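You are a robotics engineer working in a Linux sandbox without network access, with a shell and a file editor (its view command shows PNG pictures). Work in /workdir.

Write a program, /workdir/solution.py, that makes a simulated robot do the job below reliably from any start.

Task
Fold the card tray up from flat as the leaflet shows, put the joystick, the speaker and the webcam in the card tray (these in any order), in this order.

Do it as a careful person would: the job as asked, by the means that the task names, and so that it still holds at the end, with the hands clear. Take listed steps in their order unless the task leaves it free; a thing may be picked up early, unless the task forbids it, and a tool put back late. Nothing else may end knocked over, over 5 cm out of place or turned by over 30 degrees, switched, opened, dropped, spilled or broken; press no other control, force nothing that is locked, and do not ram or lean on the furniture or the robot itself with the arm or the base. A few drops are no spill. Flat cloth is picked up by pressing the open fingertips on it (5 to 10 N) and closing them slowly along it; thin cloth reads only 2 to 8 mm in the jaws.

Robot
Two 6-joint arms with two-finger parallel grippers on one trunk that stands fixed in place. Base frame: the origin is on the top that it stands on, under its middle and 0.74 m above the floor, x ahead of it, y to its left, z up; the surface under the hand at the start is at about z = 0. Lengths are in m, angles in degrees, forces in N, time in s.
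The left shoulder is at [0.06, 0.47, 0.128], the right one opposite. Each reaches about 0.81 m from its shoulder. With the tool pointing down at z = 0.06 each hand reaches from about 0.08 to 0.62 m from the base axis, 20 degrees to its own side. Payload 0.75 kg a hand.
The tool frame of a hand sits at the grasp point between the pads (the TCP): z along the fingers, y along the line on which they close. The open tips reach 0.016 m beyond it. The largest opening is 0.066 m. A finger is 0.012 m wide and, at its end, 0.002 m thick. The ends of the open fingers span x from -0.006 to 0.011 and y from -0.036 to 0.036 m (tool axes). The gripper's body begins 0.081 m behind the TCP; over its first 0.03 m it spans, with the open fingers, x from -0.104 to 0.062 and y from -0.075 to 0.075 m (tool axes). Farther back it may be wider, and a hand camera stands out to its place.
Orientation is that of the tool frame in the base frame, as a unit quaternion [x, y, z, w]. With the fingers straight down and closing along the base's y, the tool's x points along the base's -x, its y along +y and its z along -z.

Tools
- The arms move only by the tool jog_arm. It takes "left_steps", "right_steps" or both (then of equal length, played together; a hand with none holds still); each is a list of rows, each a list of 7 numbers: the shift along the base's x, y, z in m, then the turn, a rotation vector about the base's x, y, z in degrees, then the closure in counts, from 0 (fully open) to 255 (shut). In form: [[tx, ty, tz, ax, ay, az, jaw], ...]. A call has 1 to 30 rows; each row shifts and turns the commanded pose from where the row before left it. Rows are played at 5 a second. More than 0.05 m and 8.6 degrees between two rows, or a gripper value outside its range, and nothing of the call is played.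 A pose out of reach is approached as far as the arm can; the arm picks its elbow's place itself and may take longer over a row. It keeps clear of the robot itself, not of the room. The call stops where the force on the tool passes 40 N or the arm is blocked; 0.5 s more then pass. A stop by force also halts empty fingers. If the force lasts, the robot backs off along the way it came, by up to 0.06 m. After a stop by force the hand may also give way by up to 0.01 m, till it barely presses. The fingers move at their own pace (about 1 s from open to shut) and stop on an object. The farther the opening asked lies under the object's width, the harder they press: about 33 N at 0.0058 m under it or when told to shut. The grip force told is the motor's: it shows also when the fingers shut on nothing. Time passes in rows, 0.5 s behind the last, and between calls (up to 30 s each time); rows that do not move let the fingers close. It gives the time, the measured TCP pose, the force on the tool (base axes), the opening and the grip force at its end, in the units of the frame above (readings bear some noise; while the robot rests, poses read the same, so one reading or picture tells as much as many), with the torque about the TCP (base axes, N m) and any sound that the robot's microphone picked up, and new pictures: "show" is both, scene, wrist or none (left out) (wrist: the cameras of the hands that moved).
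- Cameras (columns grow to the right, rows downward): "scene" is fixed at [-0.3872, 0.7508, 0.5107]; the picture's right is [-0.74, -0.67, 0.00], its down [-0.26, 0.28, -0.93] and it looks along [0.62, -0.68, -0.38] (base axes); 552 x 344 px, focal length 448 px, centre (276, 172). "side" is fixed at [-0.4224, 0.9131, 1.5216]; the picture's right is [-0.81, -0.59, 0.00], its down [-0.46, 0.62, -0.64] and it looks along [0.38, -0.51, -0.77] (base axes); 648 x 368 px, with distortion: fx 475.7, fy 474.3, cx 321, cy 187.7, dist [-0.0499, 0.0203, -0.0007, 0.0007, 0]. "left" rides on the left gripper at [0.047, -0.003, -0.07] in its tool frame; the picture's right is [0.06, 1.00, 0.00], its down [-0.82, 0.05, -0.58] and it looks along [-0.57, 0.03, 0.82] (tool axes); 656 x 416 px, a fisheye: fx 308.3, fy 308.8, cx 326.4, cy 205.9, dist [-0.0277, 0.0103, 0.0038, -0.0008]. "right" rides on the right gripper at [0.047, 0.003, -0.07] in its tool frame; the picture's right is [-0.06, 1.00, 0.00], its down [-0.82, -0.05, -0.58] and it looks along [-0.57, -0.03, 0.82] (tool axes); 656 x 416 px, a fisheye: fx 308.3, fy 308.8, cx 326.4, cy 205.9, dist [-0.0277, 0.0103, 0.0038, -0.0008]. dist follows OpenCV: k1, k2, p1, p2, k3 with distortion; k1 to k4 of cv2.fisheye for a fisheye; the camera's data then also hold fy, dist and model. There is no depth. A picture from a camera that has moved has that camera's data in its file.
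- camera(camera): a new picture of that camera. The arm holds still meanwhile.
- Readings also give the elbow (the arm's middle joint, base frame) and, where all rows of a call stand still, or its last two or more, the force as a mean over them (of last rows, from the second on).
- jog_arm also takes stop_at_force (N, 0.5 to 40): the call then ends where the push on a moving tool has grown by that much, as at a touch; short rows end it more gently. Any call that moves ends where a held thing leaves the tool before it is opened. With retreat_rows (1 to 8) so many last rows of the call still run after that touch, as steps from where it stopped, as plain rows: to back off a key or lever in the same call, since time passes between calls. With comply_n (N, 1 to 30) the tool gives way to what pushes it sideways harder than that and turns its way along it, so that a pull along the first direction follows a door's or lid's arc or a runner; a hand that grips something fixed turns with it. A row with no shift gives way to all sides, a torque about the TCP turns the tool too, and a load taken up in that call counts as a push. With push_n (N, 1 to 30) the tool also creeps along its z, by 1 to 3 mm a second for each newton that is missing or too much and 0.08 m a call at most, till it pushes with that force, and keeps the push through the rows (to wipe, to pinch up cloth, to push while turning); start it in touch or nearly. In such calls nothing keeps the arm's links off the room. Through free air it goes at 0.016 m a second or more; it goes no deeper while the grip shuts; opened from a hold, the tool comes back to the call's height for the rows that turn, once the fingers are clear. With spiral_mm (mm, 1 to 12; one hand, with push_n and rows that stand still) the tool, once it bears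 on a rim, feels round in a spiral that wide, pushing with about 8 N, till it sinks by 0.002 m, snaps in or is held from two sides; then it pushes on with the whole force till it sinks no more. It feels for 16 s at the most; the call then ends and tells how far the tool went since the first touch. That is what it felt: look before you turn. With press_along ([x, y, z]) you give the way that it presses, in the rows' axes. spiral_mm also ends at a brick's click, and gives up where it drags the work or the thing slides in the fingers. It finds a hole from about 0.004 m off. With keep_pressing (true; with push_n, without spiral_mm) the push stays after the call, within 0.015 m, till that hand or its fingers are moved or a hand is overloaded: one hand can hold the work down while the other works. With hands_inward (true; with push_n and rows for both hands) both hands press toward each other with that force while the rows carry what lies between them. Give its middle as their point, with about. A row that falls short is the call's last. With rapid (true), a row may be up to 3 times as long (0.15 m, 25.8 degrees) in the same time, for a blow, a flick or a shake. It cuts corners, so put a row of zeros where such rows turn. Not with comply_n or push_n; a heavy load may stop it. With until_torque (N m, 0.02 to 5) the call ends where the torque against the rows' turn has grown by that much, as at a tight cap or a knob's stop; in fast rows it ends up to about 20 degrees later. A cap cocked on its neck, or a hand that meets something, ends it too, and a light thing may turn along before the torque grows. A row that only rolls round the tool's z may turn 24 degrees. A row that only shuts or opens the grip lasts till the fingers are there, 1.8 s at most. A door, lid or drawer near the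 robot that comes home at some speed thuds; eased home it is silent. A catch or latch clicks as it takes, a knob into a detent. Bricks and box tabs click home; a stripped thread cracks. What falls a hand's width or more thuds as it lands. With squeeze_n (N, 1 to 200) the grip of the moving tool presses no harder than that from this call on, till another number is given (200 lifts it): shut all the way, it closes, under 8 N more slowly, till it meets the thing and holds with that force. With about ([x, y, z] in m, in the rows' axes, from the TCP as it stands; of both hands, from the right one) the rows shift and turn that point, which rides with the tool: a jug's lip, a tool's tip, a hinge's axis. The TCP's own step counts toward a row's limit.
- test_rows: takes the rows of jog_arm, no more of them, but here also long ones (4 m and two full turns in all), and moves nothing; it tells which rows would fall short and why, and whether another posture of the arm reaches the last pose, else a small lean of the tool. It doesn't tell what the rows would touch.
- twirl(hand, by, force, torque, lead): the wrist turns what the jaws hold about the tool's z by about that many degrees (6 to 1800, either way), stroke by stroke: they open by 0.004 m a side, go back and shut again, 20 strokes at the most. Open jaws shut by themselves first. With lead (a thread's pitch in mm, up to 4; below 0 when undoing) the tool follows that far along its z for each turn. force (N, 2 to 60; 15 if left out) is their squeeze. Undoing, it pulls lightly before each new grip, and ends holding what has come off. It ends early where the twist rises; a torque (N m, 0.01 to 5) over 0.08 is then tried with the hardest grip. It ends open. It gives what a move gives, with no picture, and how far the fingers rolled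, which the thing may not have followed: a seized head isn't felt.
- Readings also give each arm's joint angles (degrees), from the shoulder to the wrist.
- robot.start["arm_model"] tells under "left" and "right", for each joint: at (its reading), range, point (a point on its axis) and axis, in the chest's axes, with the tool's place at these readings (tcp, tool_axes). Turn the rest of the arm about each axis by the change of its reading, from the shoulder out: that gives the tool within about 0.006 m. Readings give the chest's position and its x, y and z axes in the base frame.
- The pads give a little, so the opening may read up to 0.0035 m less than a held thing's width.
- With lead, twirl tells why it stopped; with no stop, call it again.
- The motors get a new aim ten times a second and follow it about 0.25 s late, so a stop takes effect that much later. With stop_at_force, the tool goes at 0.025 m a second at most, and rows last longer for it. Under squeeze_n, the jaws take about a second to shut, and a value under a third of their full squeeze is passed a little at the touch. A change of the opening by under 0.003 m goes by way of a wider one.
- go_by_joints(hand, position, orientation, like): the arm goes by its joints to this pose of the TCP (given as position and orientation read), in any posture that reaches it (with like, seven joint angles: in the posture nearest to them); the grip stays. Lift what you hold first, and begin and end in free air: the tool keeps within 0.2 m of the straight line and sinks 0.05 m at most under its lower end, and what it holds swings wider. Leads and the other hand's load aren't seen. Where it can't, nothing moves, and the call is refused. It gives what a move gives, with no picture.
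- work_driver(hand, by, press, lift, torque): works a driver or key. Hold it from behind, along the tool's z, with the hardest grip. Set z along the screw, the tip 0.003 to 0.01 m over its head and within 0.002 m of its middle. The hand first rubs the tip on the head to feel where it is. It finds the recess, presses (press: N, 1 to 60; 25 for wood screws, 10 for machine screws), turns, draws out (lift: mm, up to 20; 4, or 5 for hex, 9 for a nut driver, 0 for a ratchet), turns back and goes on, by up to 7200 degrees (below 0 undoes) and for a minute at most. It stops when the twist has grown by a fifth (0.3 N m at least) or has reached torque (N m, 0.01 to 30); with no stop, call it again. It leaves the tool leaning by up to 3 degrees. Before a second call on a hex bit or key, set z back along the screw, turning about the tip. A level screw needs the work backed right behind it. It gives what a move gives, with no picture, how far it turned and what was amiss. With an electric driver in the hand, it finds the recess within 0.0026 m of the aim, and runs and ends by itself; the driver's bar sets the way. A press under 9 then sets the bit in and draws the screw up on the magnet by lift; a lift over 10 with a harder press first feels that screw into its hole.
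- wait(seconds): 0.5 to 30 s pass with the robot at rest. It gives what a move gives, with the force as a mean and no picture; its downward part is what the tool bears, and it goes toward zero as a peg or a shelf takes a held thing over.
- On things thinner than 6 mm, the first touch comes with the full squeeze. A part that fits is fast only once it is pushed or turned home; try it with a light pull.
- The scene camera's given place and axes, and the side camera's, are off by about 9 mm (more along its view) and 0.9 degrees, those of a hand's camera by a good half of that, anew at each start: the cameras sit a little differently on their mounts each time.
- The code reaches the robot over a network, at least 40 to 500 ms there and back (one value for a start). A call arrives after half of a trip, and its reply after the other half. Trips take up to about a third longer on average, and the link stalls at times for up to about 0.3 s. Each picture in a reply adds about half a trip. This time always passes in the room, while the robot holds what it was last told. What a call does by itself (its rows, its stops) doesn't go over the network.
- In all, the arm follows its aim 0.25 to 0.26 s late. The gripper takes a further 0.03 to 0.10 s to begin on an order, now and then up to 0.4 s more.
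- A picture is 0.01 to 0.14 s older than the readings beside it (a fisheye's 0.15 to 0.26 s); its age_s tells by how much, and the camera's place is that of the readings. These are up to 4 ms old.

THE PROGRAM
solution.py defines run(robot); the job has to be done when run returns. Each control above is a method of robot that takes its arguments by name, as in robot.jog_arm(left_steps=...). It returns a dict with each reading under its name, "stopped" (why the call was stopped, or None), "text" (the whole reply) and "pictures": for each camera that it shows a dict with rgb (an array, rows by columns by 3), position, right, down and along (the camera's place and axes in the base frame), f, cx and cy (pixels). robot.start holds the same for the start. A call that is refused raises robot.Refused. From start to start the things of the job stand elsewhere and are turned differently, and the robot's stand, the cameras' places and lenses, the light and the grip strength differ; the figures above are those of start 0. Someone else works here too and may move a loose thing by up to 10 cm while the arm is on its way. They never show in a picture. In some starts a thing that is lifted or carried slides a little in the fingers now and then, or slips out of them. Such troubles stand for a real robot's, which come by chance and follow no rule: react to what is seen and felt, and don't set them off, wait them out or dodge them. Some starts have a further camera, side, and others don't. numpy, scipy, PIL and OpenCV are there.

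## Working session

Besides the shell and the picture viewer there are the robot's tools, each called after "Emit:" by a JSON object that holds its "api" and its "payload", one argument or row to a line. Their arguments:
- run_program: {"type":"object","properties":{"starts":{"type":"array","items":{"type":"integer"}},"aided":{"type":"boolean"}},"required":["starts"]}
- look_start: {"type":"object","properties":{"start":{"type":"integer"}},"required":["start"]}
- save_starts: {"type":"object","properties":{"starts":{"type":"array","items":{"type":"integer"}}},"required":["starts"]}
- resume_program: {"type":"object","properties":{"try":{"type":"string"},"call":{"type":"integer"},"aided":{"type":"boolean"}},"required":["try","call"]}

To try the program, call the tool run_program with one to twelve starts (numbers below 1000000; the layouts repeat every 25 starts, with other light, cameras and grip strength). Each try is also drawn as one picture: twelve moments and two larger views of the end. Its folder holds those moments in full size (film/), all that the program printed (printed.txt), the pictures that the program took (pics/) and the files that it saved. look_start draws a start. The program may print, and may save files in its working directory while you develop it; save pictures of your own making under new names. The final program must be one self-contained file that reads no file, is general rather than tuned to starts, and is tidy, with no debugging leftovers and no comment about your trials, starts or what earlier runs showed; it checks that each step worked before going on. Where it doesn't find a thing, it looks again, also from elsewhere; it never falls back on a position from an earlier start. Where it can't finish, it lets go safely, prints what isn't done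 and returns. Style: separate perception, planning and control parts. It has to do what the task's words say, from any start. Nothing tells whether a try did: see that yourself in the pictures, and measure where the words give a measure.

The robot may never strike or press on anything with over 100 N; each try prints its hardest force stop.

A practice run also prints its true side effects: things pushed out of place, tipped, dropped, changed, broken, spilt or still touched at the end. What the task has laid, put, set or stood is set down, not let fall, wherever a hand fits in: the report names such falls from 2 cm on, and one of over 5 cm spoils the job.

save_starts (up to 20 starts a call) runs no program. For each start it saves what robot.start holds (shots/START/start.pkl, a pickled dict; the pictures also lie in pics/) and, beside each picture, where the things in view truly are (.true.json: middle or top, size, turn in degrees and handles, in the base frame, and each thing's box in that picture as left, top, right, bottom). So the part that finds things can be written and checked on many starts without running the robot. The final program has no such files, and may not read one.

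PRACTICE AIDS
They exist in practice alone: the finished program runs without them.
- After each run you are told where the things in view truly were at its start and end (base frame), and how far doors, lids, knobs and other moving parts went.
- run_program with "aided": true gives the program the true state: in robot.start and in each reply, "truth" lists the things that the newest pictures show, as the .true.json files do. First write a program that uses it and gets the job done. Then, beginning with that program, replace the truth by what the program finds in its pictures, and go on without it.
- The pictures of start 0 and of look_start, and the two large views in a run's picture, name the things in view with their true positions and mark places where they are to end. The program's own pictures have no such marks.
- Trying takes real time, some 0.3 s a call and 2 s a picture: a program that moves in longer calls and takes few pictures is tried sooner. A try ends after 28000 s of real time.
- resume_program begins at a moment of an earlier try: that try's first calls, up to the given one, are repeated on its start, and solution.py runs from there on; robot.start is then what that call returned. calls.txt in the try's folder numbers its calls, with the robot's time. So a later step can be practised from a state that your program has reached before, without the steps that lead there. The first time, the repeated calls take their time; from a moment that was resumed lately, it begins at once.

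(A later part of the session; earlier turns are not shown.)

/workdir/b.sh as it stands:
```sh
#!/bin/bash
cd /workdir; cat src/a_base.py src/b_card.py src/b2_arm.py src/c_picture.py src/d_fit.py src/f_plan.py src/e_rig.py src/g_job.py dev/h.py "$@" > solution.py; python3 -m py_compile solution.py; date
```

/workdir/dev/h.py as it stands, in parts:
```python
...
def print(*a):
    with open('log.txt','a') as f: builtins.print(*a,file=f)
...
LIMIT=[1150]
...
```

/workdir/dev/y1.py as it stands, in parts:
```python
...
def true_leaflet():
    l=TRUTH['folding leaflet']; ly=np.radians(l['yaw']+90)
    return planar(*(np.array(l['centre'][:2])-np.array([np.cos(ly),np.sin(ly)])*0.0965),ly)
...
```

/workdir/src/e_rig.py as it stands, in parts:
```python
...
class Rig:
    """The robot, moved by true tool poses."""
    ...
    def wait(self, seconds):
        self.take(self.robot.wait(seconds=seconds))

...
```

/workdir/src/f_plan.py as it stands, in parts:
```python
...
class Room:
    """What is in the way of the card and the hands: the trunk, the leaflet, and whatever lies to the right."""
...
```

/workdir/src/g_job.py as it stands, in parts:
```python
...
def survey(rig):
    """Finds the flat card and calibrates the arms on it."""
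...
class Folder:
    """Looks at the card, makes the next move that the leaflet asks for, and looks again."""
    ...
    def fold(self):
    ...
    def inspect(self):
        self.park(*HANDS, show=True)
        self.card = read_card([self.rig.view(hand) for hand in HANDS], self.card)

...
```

```bash
cd /workdir && cat src/b2_arm.py src/c_picture.py src/d_fit.py
```

```text
# ---------------------------------------------------------------------------
# The arms: waist, shoulder, elbow, forearm roll, wrist pitch, wrist roll
# ---------------------------------------------------------------------------

UPPER_ARM = np.array([0.06, 0, 0.3])
FOREARM = 0.3
WRIST_TO_TCP = 0.2
JOINT_RANGE = np.radians([[-175, -104, 2, -175, -105, -175], [175, 70, 178, 175, 126, 175]])
FULL_OPENING = 0.066
TIP = np.array([3.5 * MM, 0, 15.6 * MM])    # middle of the end of the shut fingers, in the tool frame
TIP_HALF_WIDTH = 5 * MM


def forward(shoulder, q):
    """Tool pose and Jacobian at these joint angles."""
    waist = rotvec_matrix(Z * q[0])
    upper = waist @ rotvec_matrix(Y * q[1])
    fore = upper @ rotvec_matrix(Y * (q[2] - np.pi / 2))
    rolled = fore @ rotvec_matrix(X * q[3])
    pitched = rolled @ rotvec_matrix(Y * q[4])
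    flange = pitched @ rotvec_matrix(X * q[5])
    elbow = shoulder + upper @ UPPER_ARM
    wrist = elbow + fore[:, 0] * FOREARM
    tcp = wrist + flange[:, 0] * WRIST_TO_TCP
    axes = np.array([Z, waist[:, 1], waist[:, 1], fore[:, 0], rolled[:, 1], flange[:, 0]])
    levers = tcp - np.array([shoulder, shoulder, elbow, wrist, wrist, wrist])
    R = np.column_stack([-flange[:, 2], flange[:, 1], flange[:, 0]])
    return pose(R, tcp), np.hstack([np.cross(axes, levers), axes]).T


def pose_error(goal, T):
    return np.r_[goal[:3, 3] - T[:3, 3], matrix_rotvec(goal[:3, :3] @ T[:3, :3].T)]


def moved(T, way):
    """A pose shifted and turned along the base's axes."""
    return pose(rotvec_matrix(way[3:]) @ T[:3, :3], T[:3, 3] + way[:3])


def solve_joints(shoulder, goal, q):
    """The joint angles near q that put the tool at the goal."""
    for _ in range(40):
        T, J = forward(shoulder, q)
        error = pose_error(goal, T)
        if np.abs(error).max() < 1e-5:
            return q
        step = np.linalg.solve(J.T @ J + 1e-6 * np.eye(6), J.T @ error)
        q = q + step * min(1, 0.4 / np.abs(step).max())
    raise Failure('a pose is out of reach')


def fingertip(side=0, opening=0.0):
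    """The end of one finger's inner face (side +1 or -1 along the tool's y), in the tool frame."""
    return TIP + Y * side * opening / 2


def tool_at(point, R, tip=TIP):
    """The tool pose that puts a point of the tool at a place."""
    return pose(R, np.asarray(point, float) - R @ tip)


# ---------------------------------------------------------------------------
# Perception: pictures
# ---------------------------------------------------------------------------

class Picture:
    """A picture with its lens. Camera axes: x to the right, y down, z along the view."""

    def __init__(self, data):
        self.rgb = cv2.GaussianBlur(np.asarray(data['rgb'], np.float32), (0, 0), 0.7)
        self.height, self.width = self.rgb.shape[:2]
        self.focal = np.array([data['f'], data.get('fy', data['f'])], float)
        self.centre = np.array([data['cx'], data['cy']], float)
        self.dist = np.array(data.get('dist', np.zeros(5)), float)
        self.fisheye = data.get('model') == 'fisheye'
        u, _, vt = np.linalg.svd(np.column_stack([data['right'], data['down'], data['along']]))
        self.told_pose = pose(u @ vt, data['position'])
        red, green, blue = np.moveaxis(self.rgb, -1, 0)
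        self.brightness = self.rgb.max(axis=-1)
        self.yellowness = 1 - (2 * blue + 8) / (red + green + 8)
        self.yellowness[green < 0.55 * red] = 0

    def project(self, points):
        x, y, z = np.moveaxis(np.asarray(points, float), -1, 0)
        k = self.dist
        if self.fisheye:
            r = np.hypot(x, y) + 1e-12
            t = np.minimum(np.arctan2(r, z), 1.7)
            t2 = t * t
            scale = t * (1 + t2 * (k[0] + t2 * (k[1] + t2 * (k[2] + t2 * k[3])))) / r
            x, y = x * scale, y * scale
        else:
            x, y = x / np.maximum(z, 1e-3), y / np.maximum(z, 1e-3)
            r2 = np.minimum(x * x + y * y, 2.0)
            scale = 1 + r2 * (k[0] + r2 * (k[1] + r2 * k[4]))
            x, y = (x * scale + 2 * k[2] * x * y + k[3] * (r2 + 2 * x * x),
                    y * scale + k[2] * (r2 + 2 * y * y) + 2 * k[3] * x * y)
        return np.stack([x, y], axis=-1) * self.focal + self.centre

    def rays(self, pixels):
        """Unit directions through pixels of a fisheye."""
        xy = (np.asarray(pixels, float) - self.centre) / self.focal
        bent = np.linalg.norm(xy, axis=-1, keepdims=True) + 1e-12
        t, k = bent, self.dist
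        for _ in range(8):
            t2 = t * t
            t = bent / (1 + t2 * (k[0] + t2 * (k[1] + t2 * (k[2] + t2 * k[3]))))
        return np.concatenate([xy / bent * np.sin(t), np.cos(t)], axis=-1)

    def shows(self, pixels, margin=3):
        u, v = np.moveaxis(pixels, -1, 0)
        inside = (u > margin) & (v > margin) & (u < self.width - 1 - margin) & (v < self.height - 1 - margin)
        if self.fisheye:
            inside &= np.linalg.norm(pixels - self.centre, axis=-1) < 0.49 * self.width - margin
        return inside

    @staticmethod
    def sample(image, pixels):
        pixels = np.float32(pixels)
        grid = pixels if pixels.ndim == 3 else pixels[:, None]
        values = cv2.remap(image, grid[..., 0], grid[..., 1], cv2.INTER_LINEAR, borderMode=cv2.BORDER_REPLICATE)
        return values if pixels.ndim == 3 else values[:, 0]


# ---------------------------------------------------------------------------
# Perception: the card
# ---------------------------------------------------------------------------

YELLOW = 0.48


@dataclass
class Card:
    """Where the card lies and how far its creases are bent (degrees)."""
    place: np.ndarray
    angles: np.ndarray = field(default_factory=lambda: np.zeros(len(CREASES)))

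    @property
    def frame(self):
        return planar(*self.place)

    def angle(self, crease):
        return self.angles[CREASE[crease]]

    def bent(self, angles):
        card = Card(self.place.copy(), self.angles.copy())
        for crease, angle in angles.items():
            card.angles[CREASE[crease]] = angle
        return card


def card_points(card):
    """The corners of all the card's panels in the base frame."""
    poses = panel_poses(card.angles)
    return np.vstack([apply(card.frame @ poses[panel.name], panel.corners) for panel in PANELS])


@dataclass
class View:
    """A picture with the pose of its camera and the joint readings of the arm that carries it."""
    picture: Picture
    camera: np.ndarray
    hand: str
    joints: np.ndarray
    opening: float


@dataclass
class Edges:
    """Points on the card's outline as one camera should see them."""
    panels: np.ndarray
    points: np.ndarray
    outward: np.ndarray
    pixels: np.ndarray
    normals: np.ndarray

    def __getitem__(self, which):
        return Edges(*(values[which] for values in vars(self).values()))

    def __len__(self):
        return len(self.panels)


def image_normals(picture, points, along, outward):
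    """Pixels of points on an edge (camera frame) and the edge's outward normals in the picture."""
    pixels = picture.project(points)
    tangents = picture.project(points + along * 1e-4) - pixels
    normals = np.c_[tangents[:, 1], -tangents[:, 0]] / (np.linalg.norm(tangents, axis=1, keepdims=True) + 1e-12)
    away = picture.project(points + outward * 1e-4) - pixels
    return pixels, normals * np.sign((normals * away).sum(axis=1))[:, None]


def outline(picture, camera, card):
    """The edges of the card that stand against something other than card."""
    to_camera = inverse(camera)
    poses = {name: card.frame @ T for name, T in panel_poses(card.angles).items()}
    covered = np.zeros((picture.height, picture.width), np.uint8)
    parts = []
    for index, panel in enumerate(PANELS):
        T = poses[panel.name]
        face = Z * THICKNESS / 2 * np.sign(apply(inverse(T), camera[:3, 3])[2] - THICKNESS / 2)
        cv2.fillPoly(covered, [np.int32(picture.project(apply(to_camera @ T, panel.rim + face)) * 8)], 1, shift=3)
        points, outward = apply(T, panel.marks + face), panel.normals @ T[:3, :3].T
        seen = image_normals(picture, apply(to_camera, points), np.cross(T[:3, 2], outward) @ camera[:3, :3],
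                             outward @ camera[:3, :3])
        parts.append((np.full(len(points), index), points, outward, *seen))
    edges = Edges(*map(np.concatenate, zip(*parts)))
    clear = picture.shows(edges.pixels)
    for gap in (2.5, 6):
        clear &= picture.sample(np.float32(covered), edges.pixels + edges.normals * gap) < 0.3
    return edges[clear]


def profiles(edges_pixels, normals, reach):
    steps = np.arange(-reach - 3, reach + 3.01, 0.5)
    return steps, edges_pixels[:, None] + normals[:, None] * steps[None, :, None]


def nearest_step(steps, values, candidates):
    """Per profile: whether it has a candidate, and the exact place of the falling step nearest to its middle."""
    inner = np.arange(6, len(steps) - 7)
    rows = np.arange(len(values))
    best = np.where(candidates, np.abs(steps[inner]), np.inf).argmin(axis=1)
    found, at = candidates[rows, best], inner[best]
    window = values[rows[:, None], at[:, None] + np.arange(-5, 7)]
    share = np.clip((window - window[:, -1:]) / (window[:, :1] - window[:, -1:] + 1e-6), 0, 1)
    return found, steps[at - 5] - 0.25 + 0.5 * share.sum(axis=1)


def find_outline(picture, edges, reach):
    """How far along its normal each edge point lies from where yellow ends in the picture."""
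    steps, lines = profiles(edges.pixels, edges.normals, reach)
    yellow, light = picture.sample(picture.yellowness, lines), picture.sample(picture.brightness, lines)
    shown = picture.shows(lines, 1)
    i = np.arange(6, len(steps) - 7)
    ends = ((yellow[:, i] >= YELLOW) & (yellow[:, i + 1] < YELLOW)
            & (yellow[:, i - 5] > YELLOW + 0.05) & (yellow[:, i + 6] < YELLOW - 0.05)
            & (light[:, i + 6] > 0.65 * light[:, i - 5]) & (light[:, i - 5] > 45)
            & shown[:, i - 5] & shown[:, i + 6])
    return nearest_step(steps, yellow, ends)


def search_card(view, card, span, turns):
    """The place within span of the present one where the card's outline best fits the yellow in a view."""
    picture = view.picture
    evidence = np.where(picture.yellowness > YELLOW, 1, -1) * (picture.brightness > 70)
    evidence = cv2.GaussianBlur(np.float32(evidence), (0, 0), 3)
    whole = copy.copy(picture)
    whole.shows = lambda pixels: np.ones(len(pixels), bool)
    edges = outline(whole, view.camera, card)[::3]
    probes = apply(inverse(card.frame), np.vstack([edges.points - edges.outward * 12 * MM,
                                                   edges.points + edges.outward * 12 * MM]))
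    weights = np.repeat([1.0, -1.0], len(edges))
    ticks = np.arange(-span, span + 1e-6, 8 * MM)
    shifts = np.array([(x, y, 0) for x in ticks for y in ticks])
    best = (-np.inf, card.place)
    for yaw in card.place[2] + np.radians(np.arange(-turns, turns + 1, 5)):
        points = apply(planar(*card.place[:2], yaw), probes) + shifts[:, None]
        pixels = picture.project(apply(inverse(view.camera), points))
        scores = (picture.sample(evidence, pixels) * picture.shows(pixels)) @ weights
        k = scores.argmax()
        if scores[k] > best[0]:
            best = (scores[k], np.r_[card.place[:2] + shifts[k, :2], yaw])
    return Card(best[1], card.angles.copy())


@dataclass
class Fit:
    card: Card
    cameras: list
    matches: list
    spread: np.ndarray
    expected: int

    @property
    def matched(self):
        return sum(len(edges) for edges in self.matches)


def edge_jacobian(picture, camera, card, edges):
    """How edge points move along their normals with the card's place and angles, and with the camera's pose."""
    local = apply(inverse(camera), edges.points)
    slope = np.stack([((picture.project(local + axis * 1e-5) - edges.pixels) * edges.normals).sum(axis=1) / 1e-5
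                      for axis in (X, Y, Z)], axis=1)
    pull = slope @ camera[:3, :3].T
    by_card = np.zeros((len(edges), 3 + len(CREASES)))
    by_card[:, :2] = pull[:, :2]
    by_card[:, 2] = np.cross(edges.points - card.frame[:3, 3], pull)[:, 2]
    poses = panel_poses(card.angles)
    for panel in PANELS[1:]:
        T = card.frame @ poses[panel.name]
        moment = np.cross(edges.points - apply(T, panel.point), pull) @ (T[:3, :3] @ panel.axis)
        by_card[:, 3 + CREASE[panel.name]] = np.radians(moment) * np.isin(edges.panels, CARRIED[panel.name])
    return by_card, -np.hstack([slope, np.cross(local, slope)])


def fit_card(views, prior, card_spread, camera_spread, reaches=(16, 10, 6, 4, 3)):
    """Fits the card's place and angles, and a small correction of each camera, to the edges in some views."""
    size = len(card_spread)
    stiffness = np.diag(np.concatenate([card_spread] + [camera_spread] * len(views)) ** -2.0)
    x = np.zeros(len(stiffness))
    for reach in reaches:
        card = Card(prior.place + x[:3], prior.angles + x[3:size])
        rows, gaps, matches, expected = [], [], [], 0
        for k, view in enumerate(views):
            own = slice(size + 6 * k, size + 6 * k + 6)
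            camera = view.camera @ twist(x[own])
            edges = outline(view.picture, camera, card)
            expected += len(edges)
            found, gap = find_outline(view.picture, edges, reach) if len(edges) else (np.zeros(0, bool), np.zeros(0))
            edges, gap = edges[found], gap[found]
            J = np.zeros((len(edges), len(x)))
            J[:, :size], J[:, own] = edge_jacobian(view.picture, camera, card, edges)
            edges.pixels = edges.pixels + edges.normals * gap[:, None]
            edges.points = apply(inverse(card.frame), edges.points)
            rows.append(J), gaps.append(gap), matches.append(edges)
        J, gap = np.vstack(rows), np.concatenate(gaps)
        step = np.zeros(len(x))
        for scale in np.geomspace(reach, max(0.6, reach / 6), 6):
            weights = 1 / (1 + ((gap - J @ step) / scale) ** 2) / max(1.0, reach / 6) ** 2
            information = J.T @ (J * weights[:, None]) + stiffness
            step = np.linalg.solve(information, J.T @ (weights * gap) - stiffness @ x)
        x = x + step
    good = np.split(np.abs(gap - J @ step) < 1.2, np.cumsum([len(edges) for edges in matches])[:-1])
    return Fit(Card(prior.place + x[:3], prior.angles + x[3:size]),
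               [view.camera @ twist(d) for view, d in zip(views, x[size:].reshape(-1, 6))],
               [edges[keep] for edges, keep in zip(matches, good)],
               np.sqrt(np.diag(np.linalg.inv(information))[:size]), expected)


# ---------------------------------------------------------------------------
# Perception: where the fingers and the hand cameras truly are
# ---------------------------------------------------------------------------

MOUNT_SPREAD = np.array([4 * MM] * 3 + [np.radians(0.6)] * 3)
OFFSET_SPREAD = np.radians([1, 0.7, 0.7, 2.5, 2, 2.5])


def finger_outline(opening):
    """Points on the edges of the fingers' inner faces, with the edges' directions and normals (tool frame)."""
    stretches = [((-0.5, 15.6), (7.3, 15.6), 8), ((-7.8, -25), (-2.0, 13), 10), ((9.1, 14), (10.6, 10.5), 3)]
    points, along = [], []
    for side in (-1, 1):
        for a, b, count in stretches:
            a, b = (np.array([x * MM, side * opening / 2, z * MM]) for x, z in (a, b))
            points += list(np.linspace(a, b, count))
            along += [unit(b - a)] * count
    return np.array(points), np.array(along), np.cross(along, Y)


def find_fingers(views, mount):
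    """Where the edges of the open fingers lie in the pictures of a hand's camera."""
    picture = views[0].picture
    light = np.max([view.picture.brightness / np.percentile(view.picture.brightness, 75) for view in views], axis=0)
    points, along, outward = finger_outline(views[0].opening)
    x = np.zeros(6)
    for reach in (40, 25, 12, 6, 3):
        M = inverse(mount @ twist(x))
        pixels, normals = image_normals(picture, apply(M, points), along @ M[:3, :3].T, outward @ M[:3, :3].T)
        steps, lines = profiles(pixels, normals, reach)
        dark = -picture.sample(np.float32(light), lines)
        i = np.arange(6, len(steps) - 7)
        found, gap = nearest_step(steps, dark, (dark[:, i] >= -0.6) & (dark[:, i + 1] < -0.6))
        seen = points[found], (pixels + normals * gap[:, None])[found], normals[found]

        def misfit(d):
            return np.r_[edge_gaps(picture, mount @ twist(d), *seen), d / MOUNT_SPREAD]

        x = least_squares(misfit, x, loss='soft_l1', f_scale=max(1, reach / 6), x_scale=MOUNT_SPREAD).x
    return seen, mount @ twist(x)


def edge_gaps(picture, camera, points, pixels, normals):
    return ((picture.project(apply(inverse(camera), points)) - pixels) * normals).sum(axis=1)


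def calibrate(arms, sightings, place):
    """Joint offsets and camera mounts from views of the flat card, and the card's place."""
    fingers = {hand: find_fingers([view for view, _ in sightings if view.hand == hand], arm.told_mount)
               for hand, arm in arms.items()}
    spread = np.r_[OFFSET_SPREAD, MOUNT_SPREAD]
    spread = np.r_[spread, spread, 0.05, 0.05, 0.2]

    def unpack(x):
        own = {hand: x[12 * k:12 * k + 12] for k, hand in enumerate(HANDS)}
        return {hand: (v[:6], arms[hand].told_mount @ twist(v[6:])) for hand, v in own.items()}, place + x[24:]

    def misfit(x):
        models, card_place = unpack(x)
        gaps = [x / spread]
        for view, edges in sightings:
            offsets, mount = models[view.hand]
            camera = forward(arms[view.hand].shoulder, view.joints + offsets)[0] @ mount
            gaps.append(edge_gaps(view.picture, inverse(planar(*card_place)) @ camera,
                                  edges.points, edges.pixels, edges.normals) / 2)
        for hand, (seen, _) in fingers.items():
            picture = next(view.picture for view, _ in sightings if view.hand == hand)
            gaps.append(edge_gaps(picture, models[hand][1], *seen) / 0.5)
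        return np.concatenate(gaps)

    result = least_squares(misfit, np.zeros(27), x_scale=spread, method='lm')
    result = least_squares(misfit, result.x, x_scale=spread, loss='soft_l1', max_nfev=8)
    return (*unpack(result.x), np.median(np.abs(result.fun[27:])) * 2)
```

```bash
cd /workdir && cat src/e_rig.py dev/h.py dev/y1.py dev/y2.py dev/y3.py dev/r.py dev/lib.py dev/lg.py
```

```text
# ---------------------------------------------------------------------------
# Control: moving soft arms to true poses
# ---------------------------------------------------------------------------

# How far each joint lags behind its command (radians): a fixed part, and a part per metre of the hand's lever.
JOINT_FRICTION = np.radians([[0.32, 0.03, 0.44, 0.15, 0.09, 0.35], [0, 1.43, 0, 0, 0, 0]])
JOINT_SAG = np.radians([[0, 0.3, 0, 0, 0, 0], [0, 2.9, 2.0, 0, 5.5, 0]])
JOINT_STIFFNESS = np.array([115, 290, 250, 30, 50, 15.0])            # N m per radian
ROW_TIME = 0.2
FULL_SQUEEZE = 200


class Arm:
    def __init__(self, hand, start):
        self.hand = hand
        self.shoulder = np.array(start['arm_model'][hand]['point'][1]) + start['chest position']
        self.offsets = np.zeros(6)
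        self.read(start)
        self.told_mount = inverse(self.read_pose) @ Picture(start['pictures'][hand]).told_pose
        self.mount = self.told_mount
        self.command = self.read_pose
        self.aim = self.tool
        self.opening = FULL_OPENING
        self.push = np.zeros(3)
        self.heading = np.zeros(6)
        self.trim = np.zeros(6)

    def read(self, reply):
        hand = self.hand
        self.read_pose = pose(Rotation.from_quat(reply[f'{hand}_orientation']).as_matrix(), reply[f'{hand}_position'])
        q = np.radians(reply[f'{hand}_joint angles'])[[0, 1, 3, 4, 5, 6]]
        q[[0, 3, 5]] *= -SIGN[hand]
        try:
            self.joints = solve_joints(self.shoulder, self.read_pose, q)
        except Failure:
            self.joints = q
        self.width = reply[f'{hand}_grip_width']
        self.grip = reply[f'{hand}_grasp_force']
        self.wrench = np.r_[reply[f'{hand}_ft_force'], reply[f'{hand}_ft_torque']]

    @property
    def tool(self):
        return forward(self.shoulder, self.joints + self.offsets)[0]

    def lag(self, q, wrench, heading):
        """How far the joints stay behind their command by sag, by a load on the world and by friction."""
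        T, J = forward(self.shoulder, q)
        levers = J[2] + np.cross(J[3:].T, -0.12 * T[:3, 2])[:, 2]
        sag = JOINT_SAG[0] + JOINT_SAG[1] * levers
        friction = JOINT_FRICTION[0] + JOINT_FRICTION[1] * np.abs(levers)
        return sag + J.T @ wrench / JOINT_STIFFNESS + friction * heading

    def learn_trim(self):
        """In free air, notes what the joints lag beyond what was foreseen."""
        lag = solve_joints(self.shoulder, self.command, self.joints) - self.joints
        self.trim = lag - self.lag(self.joints, np.zeros(6), self.heading)

    def commands_for(self, steps):
        """Poses and closures that lead through the steps, each ahead of its aim by sag, friction and load."""
        commands = []
        q = solve_joints(self.shoulder, self.aim, self.joints + self.offsets)
        for step in steps:
            start, goal = self.aim, self.aim if step.pose is None else step.pose
            push = np.zeros(3) if step.push is None else step.push
            self.opening = self.opening if step.opening is None else step.opening
            way = pose_error(goal, start)
            pace = min(1.0, step.speed / 0.12)
            count = max(step.rows, int(np.ceil(np.linalg.norm(way[:3]) / (step.speed * ROW_TIME) - 1e-6)),
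                        int(np.ceil(np.degrees(np.linalg.norm(way[3:])) / (2 + 4.5 * pace) - 1e-6)))
            for share in np.arange(1, count + 1) / count:
                aim = moved(start, way * share)
                q, before = solve_joints(self.shoulder, aim, q), q
                self.heading = np.clip(self.heading + (q - before) / np.radians(0.03), -1, 1)
                force = self.push + (push - self.push) * share
                lead = self.lag(q, np.r_[force, np.cross(aim[:3, :3] @ TIP, force)], self.heading) + self.trim
                commands.append((forward(self.shoulder, q - self.offsets + lead)[0], self.closure))
            self.aim, self.push = goal, push
        return commands

    def row_to(self, command, closure):
        """The row toward a commanded pose, as far as one row may go."""
        way = pose_error(command, self.command)
        way /= max(1, np.linalg.norm(way[:3]) / 0.049, np.degrees(np.linalg.norm(way[3:])) / 8.5)
        self.command = moved(self.command, way)
        return np.r_[way[:3], np.degrees(way[3:])].tolist() + [closure]

    @property
    def closure(self):
        return int(round(255 * (1 - self.opening / FULL_OPENING)))


class Rig:
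    """The robot, moved by true tool poses."""

    def __init__(self, robot):
        self.robot = robot
        self.arms = {hand: Arm(hand, robot.start) for hand in HANDS}
        self.reply = robot.start
        self.slipped = False

    def take(self, reply):
        self.reply = reply
        for arm in self.arms.values():
            arm.read(reply)
        return reply

    def anchor(self, hand, goal):
        """Goes by the joints, which leaves the commanded pose known."""
        arm = self.arms[hand]
        before = arm.joints
        self.take(self.robot.go_by_joints(hand=hand, position=goal[:3, 3].tolist(),
                                          orientation=Rotation.from_matrix(goal[:3, :3]).as_quat().tolist()))
        arm.command, arm.aim, arm.heading = goal, arm.tool, np.sign(arm.joints - before)
        arm.push, arm.trim = np.zeros(3), np.zeros(6)

    def move(self, ways, squeeze=None, rest=0, show=False):
        """Plays each hand's steps, together. Notes in self.slipped whether a held thing left a hand."""
        self.slipped = False
        try:
            commands = {hand: self.arms[hand].commands_for(steps) for hand, steps in ways.items()}
            count = max(map(len, commands.values())) + rest
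            for own in commands.values():
                own += own[-1:] * (count - len(own))
            played = 0
            while played < count:
                played += self.play({hand: own[played:played + 30] for hand, own in commands.items()},
                                    squeeze, show and played + 30 >= count)
        except Failure:
            for hand in ways:
                self.arms[hand].aim, self.arms[hand].push = self.arms[hand].tool, np.zeros(3)
            raise

    def play(self, commands, squeeze, show):
        """One call of rows. Returns how many of them were played."""
        before = {hand: self.arms[hand].command for hand in commands}
        call = {f'{hand}_steps': [self.arms[hand].row_to(*command) for command in own]
                for hand, own in commands.items()}
        call.update({'squeeze_n': squeeze} if squeeze else {}, **({'show': 'wrist'} if show else {}))
        try:
            reply = self.take(self.robot.jog_arm(**call))
        except self.robot.Refused as refusal:
            for hand, command in before.items():
                self.arms[hand].command = command
            raise Failure(f'a move was refused: {refusal}')
        stop = reply['stopped'] or next((line for line in reply['text'].splitlines() if 'out of reach' in line), None)
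        if not stop:
            return 30
        for hand in commands:
            self.arms[hand].command = self.arms[hand].read_pose
        if 'left the tool' not in stop:
            raise Failure(stop)
        self.slipped = True
        return int(re.search(r'row (\d+)', stop).group(1))

    def recover(self):
        """After a move that was cut short: eases the grips, lifts the hands clear and draws them apart."""
        for hand, arm in self.arms.items():
            arm.aim, arm.trim = arm.tool, np.zeros(6)
            up = rise(arm.aim)
            aside = Step(moved(up.pose, np.r_[0, SIGN[hand] * 0.03, 0, 0, 0, 0]))
            for steps in ([Step(opening=min(FULL_OPENING, arm.width + 0.015), rows=3), up], [aside]):
                with suppress(Failure):
                    self.move({hand: steps}, squeeze=FULL_SQUEEZE)
        for hand, arm in self.arms.items():
            with suppress(self.robot.Refused):
                self.anchor(hand, moved(arm.read_pose, np.r_[0, 0, 0.02, 0, 0, 0]))

    def wait(self, seconds):
        self.take(self.robot.wait(seconds=seconds))

    def settle(self, hands, tolerance=0.8 * MM, tries=3):
        """Corrects free hands until they stand at their aims."""
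        for _ in range(tries):
            ways = {}
            for hand in hands:
                arm = self.arms[hand]
                arm.learn_trim()
                error = pose_error(arm.aim, arm.tool)
                if np.linalg.norm(error[:3]) > tolerance or np.linalg.norm(error[3:]) > tolerance / 0.1:
                    ways[hand] = [Step(arm.aim)]
                    arm.aim = arm.tool
            if not ways:
                return
            self.move(ways, rest=1)

    def view(self, hand, fresh=False):
        """The picture that came with the last move, or a new one."""
        if fresh or hand not in self.reply.get('pictures', {}):
            self.take(self.robot.camera(camera=hand))
        arm = self.arms[hand]
        return View(Picture(self.reply['pictures'][hand]), arm.tool @ arm.mount, hand, arm.joints, arm.width)


import os,pickle,builtins,time,traceback
np.set_printoptions(precision=1,suppress=True,linewidth=200)
import re
START=int(re.findall(r'start(\d+)',os.getcwd()+' start0')[0])
def print(*a):
    with open('log.txt','a') as f: builtins.print(*a,file=f)
TRUTH={}; FRESH=set(); NPIC=[0]
SHORT={c:''.join(w[0] for w in c.split()) for c in CREASES}
def _note(rep):
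    t=rep.get('truth')
    if t:
        if isinstance(t,dict): t=t.get('things',t)
        FRESH.clear()
        for x in t: TRUTH[x['name']]=x; FRESH.add(x['name'])
def tname(c):
    return 'card tray '+(c+' wall' if c in('front','back') or c.endswith(('outer','inner')) else c.replace('top','wall top') if c.endswith('top') else c+' ear')
def tangle(c): return TRUTH.get(tname(c),{}).get('now',0.0)
def tstate():
    c=TRUTH.get('card tray')
    if not c: return ''
    return '(%.0f %.0f %.0f y%.0f t%.0f) '%(*(np.array(c['centre'])*1e3),c['yaw']+90,c['tilt'])+' '.join('%s%s%.0f'%(SHORT[k],'=' if tname(k) in FRESH else '~',tangle(k)) for k in CREASES if abs(tangle(k))>1.6)
_take=Rig.take
LAST=[{'text':''}]
LIMIT=[1150]
class TimeUp(BaseException): pass
def take(s,rep):
    if rep['time']>LIMIT[0]: raise TimeUp()
    for l in rep.get('text','').split('\n'):
        if any(w in l.lower() for w in('sound','click','thud','heard')) or l.startswith('stopped'): print('  >>',l[:90])
    LAST[0]=rep; _note(rep); return _take(s,rep)
Rig.take=take
_view=Rig.view
def view(s,hand,fresh=False):
    v=_view(s,hand,fresh); NPIC[0]+=1
    pickle.dump(dict(pic=s.reply['pictures'][hand],camera=v.camera,hand=hand,joints=v.joints,opening=v.opening,truth=copy.deepcopy(TRUTH),fresh=set(FRESH),time=s.reply['time'],mount=s.arms[hand].mount,offsets=s.arms[hand].offsets),open('v%03d.pkl'%NPIC[0],'wb'))
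    return v
Rig.view=view
def say(rig,tag,*hands):
    o='%.0f %s'%(rig.reply['time'],tag)
    for h in hands:
        a=rig.arms[h]; e=pose_error(a.tool,a.aim); o+=' %s e%s F%s w%.0f g%.0f'%(h[0],(e[:3]*1e3).round().astype(int),a.wrench[:3].round().astype(int),a.width*1e3,a.grip)
    extra=[x for x in rig.reply['text'].split('\n') if not x.startswith(('stopped','left_','right_','time','chest','truth','left joints','right joints','stops so')) and 'picture' not in x]
    print(o.replace('[ ','[').replace('  ',' '),tstate(),*[x[:160] for x in extra])
def guarded(f):
    def run(robot):
        _note(robot.start)
        try: f(robot)
        except BaseException: print(' '.join(l.strip().split(', ',1)[1] for l in traceback.format_exc().split('\n') if 'File' in l),traceback.format_exc().split('\n')[-2][:120],[l[:200] for l in LAST[0]['text'].split('\n') if 'reach' in l],tstate())
    return run
def with_truth(card): return card.bent({c:tangle(c) for c in CREASES})
def read_card(views,card):
    return fit_card(views,with_truth(card),np.r_[0.02,0.02,0.1,np.full(12,1e-3)],np.r_[[.001]*3,[.005]*3],(40,25,16,8,4,3)).card
def refit_card(view,card):
    return fit_card([view],with_truth(card),np.r_[0.02,0.02,0.1,np.full(12,1e-3)],np.r_[[.001]*3,[.005]*3],(25,16,8,4,3)).card
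def true_leaflet():
    l=TRUTH['folding leaflet']; ly=np.radians(l['yaw']+90)
    return planar(*(np.array(l['centre'][:2])-np.array([np.cos(ly),np.sin(ly)])*0.0965),ly)
def logged(name):
    f=getattr(Folder,name)
    def g(s,*a,**k):
        if name!='inspect': print('%.0f'%s.rig.reply['time'],name,*[x*[1e3,1e3,57.3] if isinstance(x,np.ndarray) else x for x in a],'call',NCALL[0],'v%d'%(NPIC[0]+1))
        r=f(s,*a,**k)
        if name=='inspect': print('    ->',s.card.place*[1e3,1e3,57.3],tstate())
        return r
    setattr(Folder,name,g)
for n in 'inspect slide raise_wall fold_wall fold_ears raise_flap stand_flap crease_flap tuck_flap'.split(): logged(n)
NCALL=[0]; _t2=Rig.take
def t2(s,r): NCALL[0]+=1; return _t2(s,r)
Rig.take=t2
_go=Folder.go
def go(s,hand,steps,**how):
    _go(s,hand,steps,**how); a=s.rig.arms[hand]; e=pose_error(a.tool,a.aim)
    with open('moves.txt','a') as f: builtins.print(NCALL[0],'%.0f'%s.rig.reply['time'],hand[0],len(steps),'e',(e[:3]*1e3).round(),'F',a.wrench[:3].round(),'w%.1f g%.0f'%(a.width*1e3,a.grip),tstate(),file=f)
Folder.go=go
@guarded
def run(robot):
    rig=Rig(robot); card=survey(rig)
    j=Folder(rig,card,Room({h:a.shoulder for h,a in rig.arms.items()},true_leaflet(),card))
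    _n=next_move
    def nm(card):
        m=_n(card)
        return None if m and m[0]=='tuck_flap' and j.tries[m]>=1 else m
    globals()['next_move']=nm
    j.fold(); print('folded',rig.reply['time']); rig.wait(20); j.inspect()
_g3=Folder.go
def g3(s,hand,steps,**how):
    _g3(s,hand,steps,**how)
    if tangle(hand+' outer')>80 and tangle(hand+' top')>60: exact(s,hand,'   %d'%len(steps))
Folder.go=g3
def resumed(robot,run,place,anchor=True):
    import glob,types
    st=pickle.load(open('/workdir/shots/%d/start.pkl'%(int(run.split('start')[-1])%25),'rb'))
    rig=Rig(types.SimpleNamespace(start=st)); rig.robot=robot; rig.take(robot.start)
    for f in sorted(glob.glob('/workdir/runs/%s/v*.pkl'%run))[10:14]:
        d=pickle.load(open(f,'rb')); a=rig.arms[d['hand']]; a.offsets=d['offsets']; a.mount=d['mount']
    for a in rig.arms.values(): a.command=a.read_pose; a.aim=a.tool; a.opening=min(a.width,0.066)
    rig.move({h:[Step(pose(a.aim[:3,:3],a.aim[:3,3]+Z*0.03))] for h,a in rig.arms.items()})
    for h,a in rig.arms.items(): rig.anchor(h,a.read_pose)
    card=Card(np.array(place)*[1e-3,1e-3,1/57.3])
    j=Folder(rig,card,Room({h:a.shoulder for h,a in rig.arms.items()},planar(0.5,0,0),card)); j.inspect()
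    return j
def exact(j,end,tag):
    o,t,i=(tangle(end+' '+p) for p in('outer','top','inner')); a=j.rig.arms[end]
    tip=direction(o)*46.9+direction(o+t)*4.7+direction(o+t+i)*47.4+(0,.75)
    print(tag,'%.1f %.1f %.1f tab u %.2f z %.2f'%(o,t,i,*tip),'w %.1f g %.0f'%(a.width*1e3,a.grip),'F',a.wrench[:3].round(),'finger',end_section(j.card,end).tip(a,INNER),'ears %.0f %.0f'%(tangle(end+' front'),tangle(end+' back')))
import sys,os,pickle,glob,json,time
_s=''.join(open('/workdir/src/%s.py'%n).read() for n in 'a_base b_card b2_arm c_picture d_fit d2_read d3_scene f_plan e_rig'.split() if os.path.exists('/workdir/src/%s.py'%n))
exec(compile(_s,'/workdir/tmp/all.py','exec')); open('/workdir/tmp/all.py','w').write(_s)
np.set_printoptions(precision=1,suppress=True,linewidth=200)
def tname(c):
    return 'card tray '+(c+' wall' if c in('front','back') or c.endswith(('outer','inner')) else c.replace('top','wall top') if c.endswith('top') else c+' ear')
def load(run,n):
    d=pickle.load(open(glob.glob('/workdir/runs/%s/v%03d.pkl'%(run,n))[0],'rb'))
    v=View(Picture(d['pic']),d['camera'],d['hand'],d['joints'],d['opening']); T=d['truth']; v.truth=T; v.fresh=d['fresh']; v.raw=np.array(d['pic']['rgb']); v.d=d
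    c=T.get('card tray')
    if c:
        yaw=np.radians(c['yaw']+90); i=T.get('card tray inside')
        p=np.array(c['centre'][:2])+0.004*np.array([np.cos(yaw),np.sin(yaw)])
        v.card=Card(np.r_[p,yaw],np.array([T.get(tname(k),{}).get('now',0.0) for k in CREASES],float))
    return v
def draw(v,card,camera=None,im=None,col=(255,0,0),s=1):
    im=cv2.resize(v.raw,None,fx=s,fy=s,interpolation=cv2.INTER_CUBIC) if im is None else im; P=panel_poses(card.angles); C=inverse(v.camera if camera is None else camera)
    for p in PANELS: cv2.polylines(im,[np.int32(((v.picture.project(apply(C@card.frame@P[p.name],p.rim))+.5)*s-.5)*8)],True,col,1,cv2.LINE_AA,shift=3)
    return im
def save(name,ims,cols=2):
    ims=list(ims); ims+=[ims[0]*0]*(-len(ims)%cols)
    cv2.imwrite('/workdir/tmp/%s.png'%name,np.vstack([np.hstack(ims[i:i+cols]) for i in range(0,len(ims),cols)])[...,::-1])
import sys,re,glob
# compact, bounded view of run logs
for d in sorted(glob.glob('/workdir/runs/%s*'%sys.argv[1])):
    out=[]
    for l in open(d+'/log.txt'):
        l=l.rstrip()
        if l.startswith('    ->'):
            l=re.sub(r'^    -> \[[^]]*\]','>',l); l=re.sub(r' t0\)',')',l).replace('~','=')
            if out: out[-1]+=' '+l; continue
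        out.append(re.sub(r' call \d+','',l))
    pat=sys.argv[2] if len(sys.argv)>2 else '.'
    print('==',d.split('/')[-1]); last={}
    n=0
    for l in out:
        def keep(m):
            k,v=m.group(1),int(m.group(2))
            if k in last and abs(last[k]-v)<2: return ''
            last[k]=v; return m.group(0)
        l=re.sub(r' ([a-z]{1,2})=(-?\d+)',keep,l)
        if re.search(pat,l) and n<int(sys.argv[3] if len(sys.argv)>3 else 45): print(re.sub(' +',' ',l)[:170]); n+=1
```

```bash
cd /workdir && cat > dev/y2.py <<'EOF'
@guarded
def run(robot):
    LIMIT[0]=900
    rig=Rig(robot); card=survey(rig)
    j=Folder(rig,card,Room({h:a.shoulder for h,a in rig.arms.items()},true_leaflet(),card))
    _n=next_move
    def nm(card):
        m=_n(card)
        return None if m and m[0]=='tuck_flap' and j.tries[m]>=1 else m
    globals()['next_move']=nm
    j.fold(); print('folded',rig.reply['time']); rig.wait(20); j.inspect()
EOF
./b.sh dev/y1.py dev/r.py dev/y3.py dev/y2.py
```

```text
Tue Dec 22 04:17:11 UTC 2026
```

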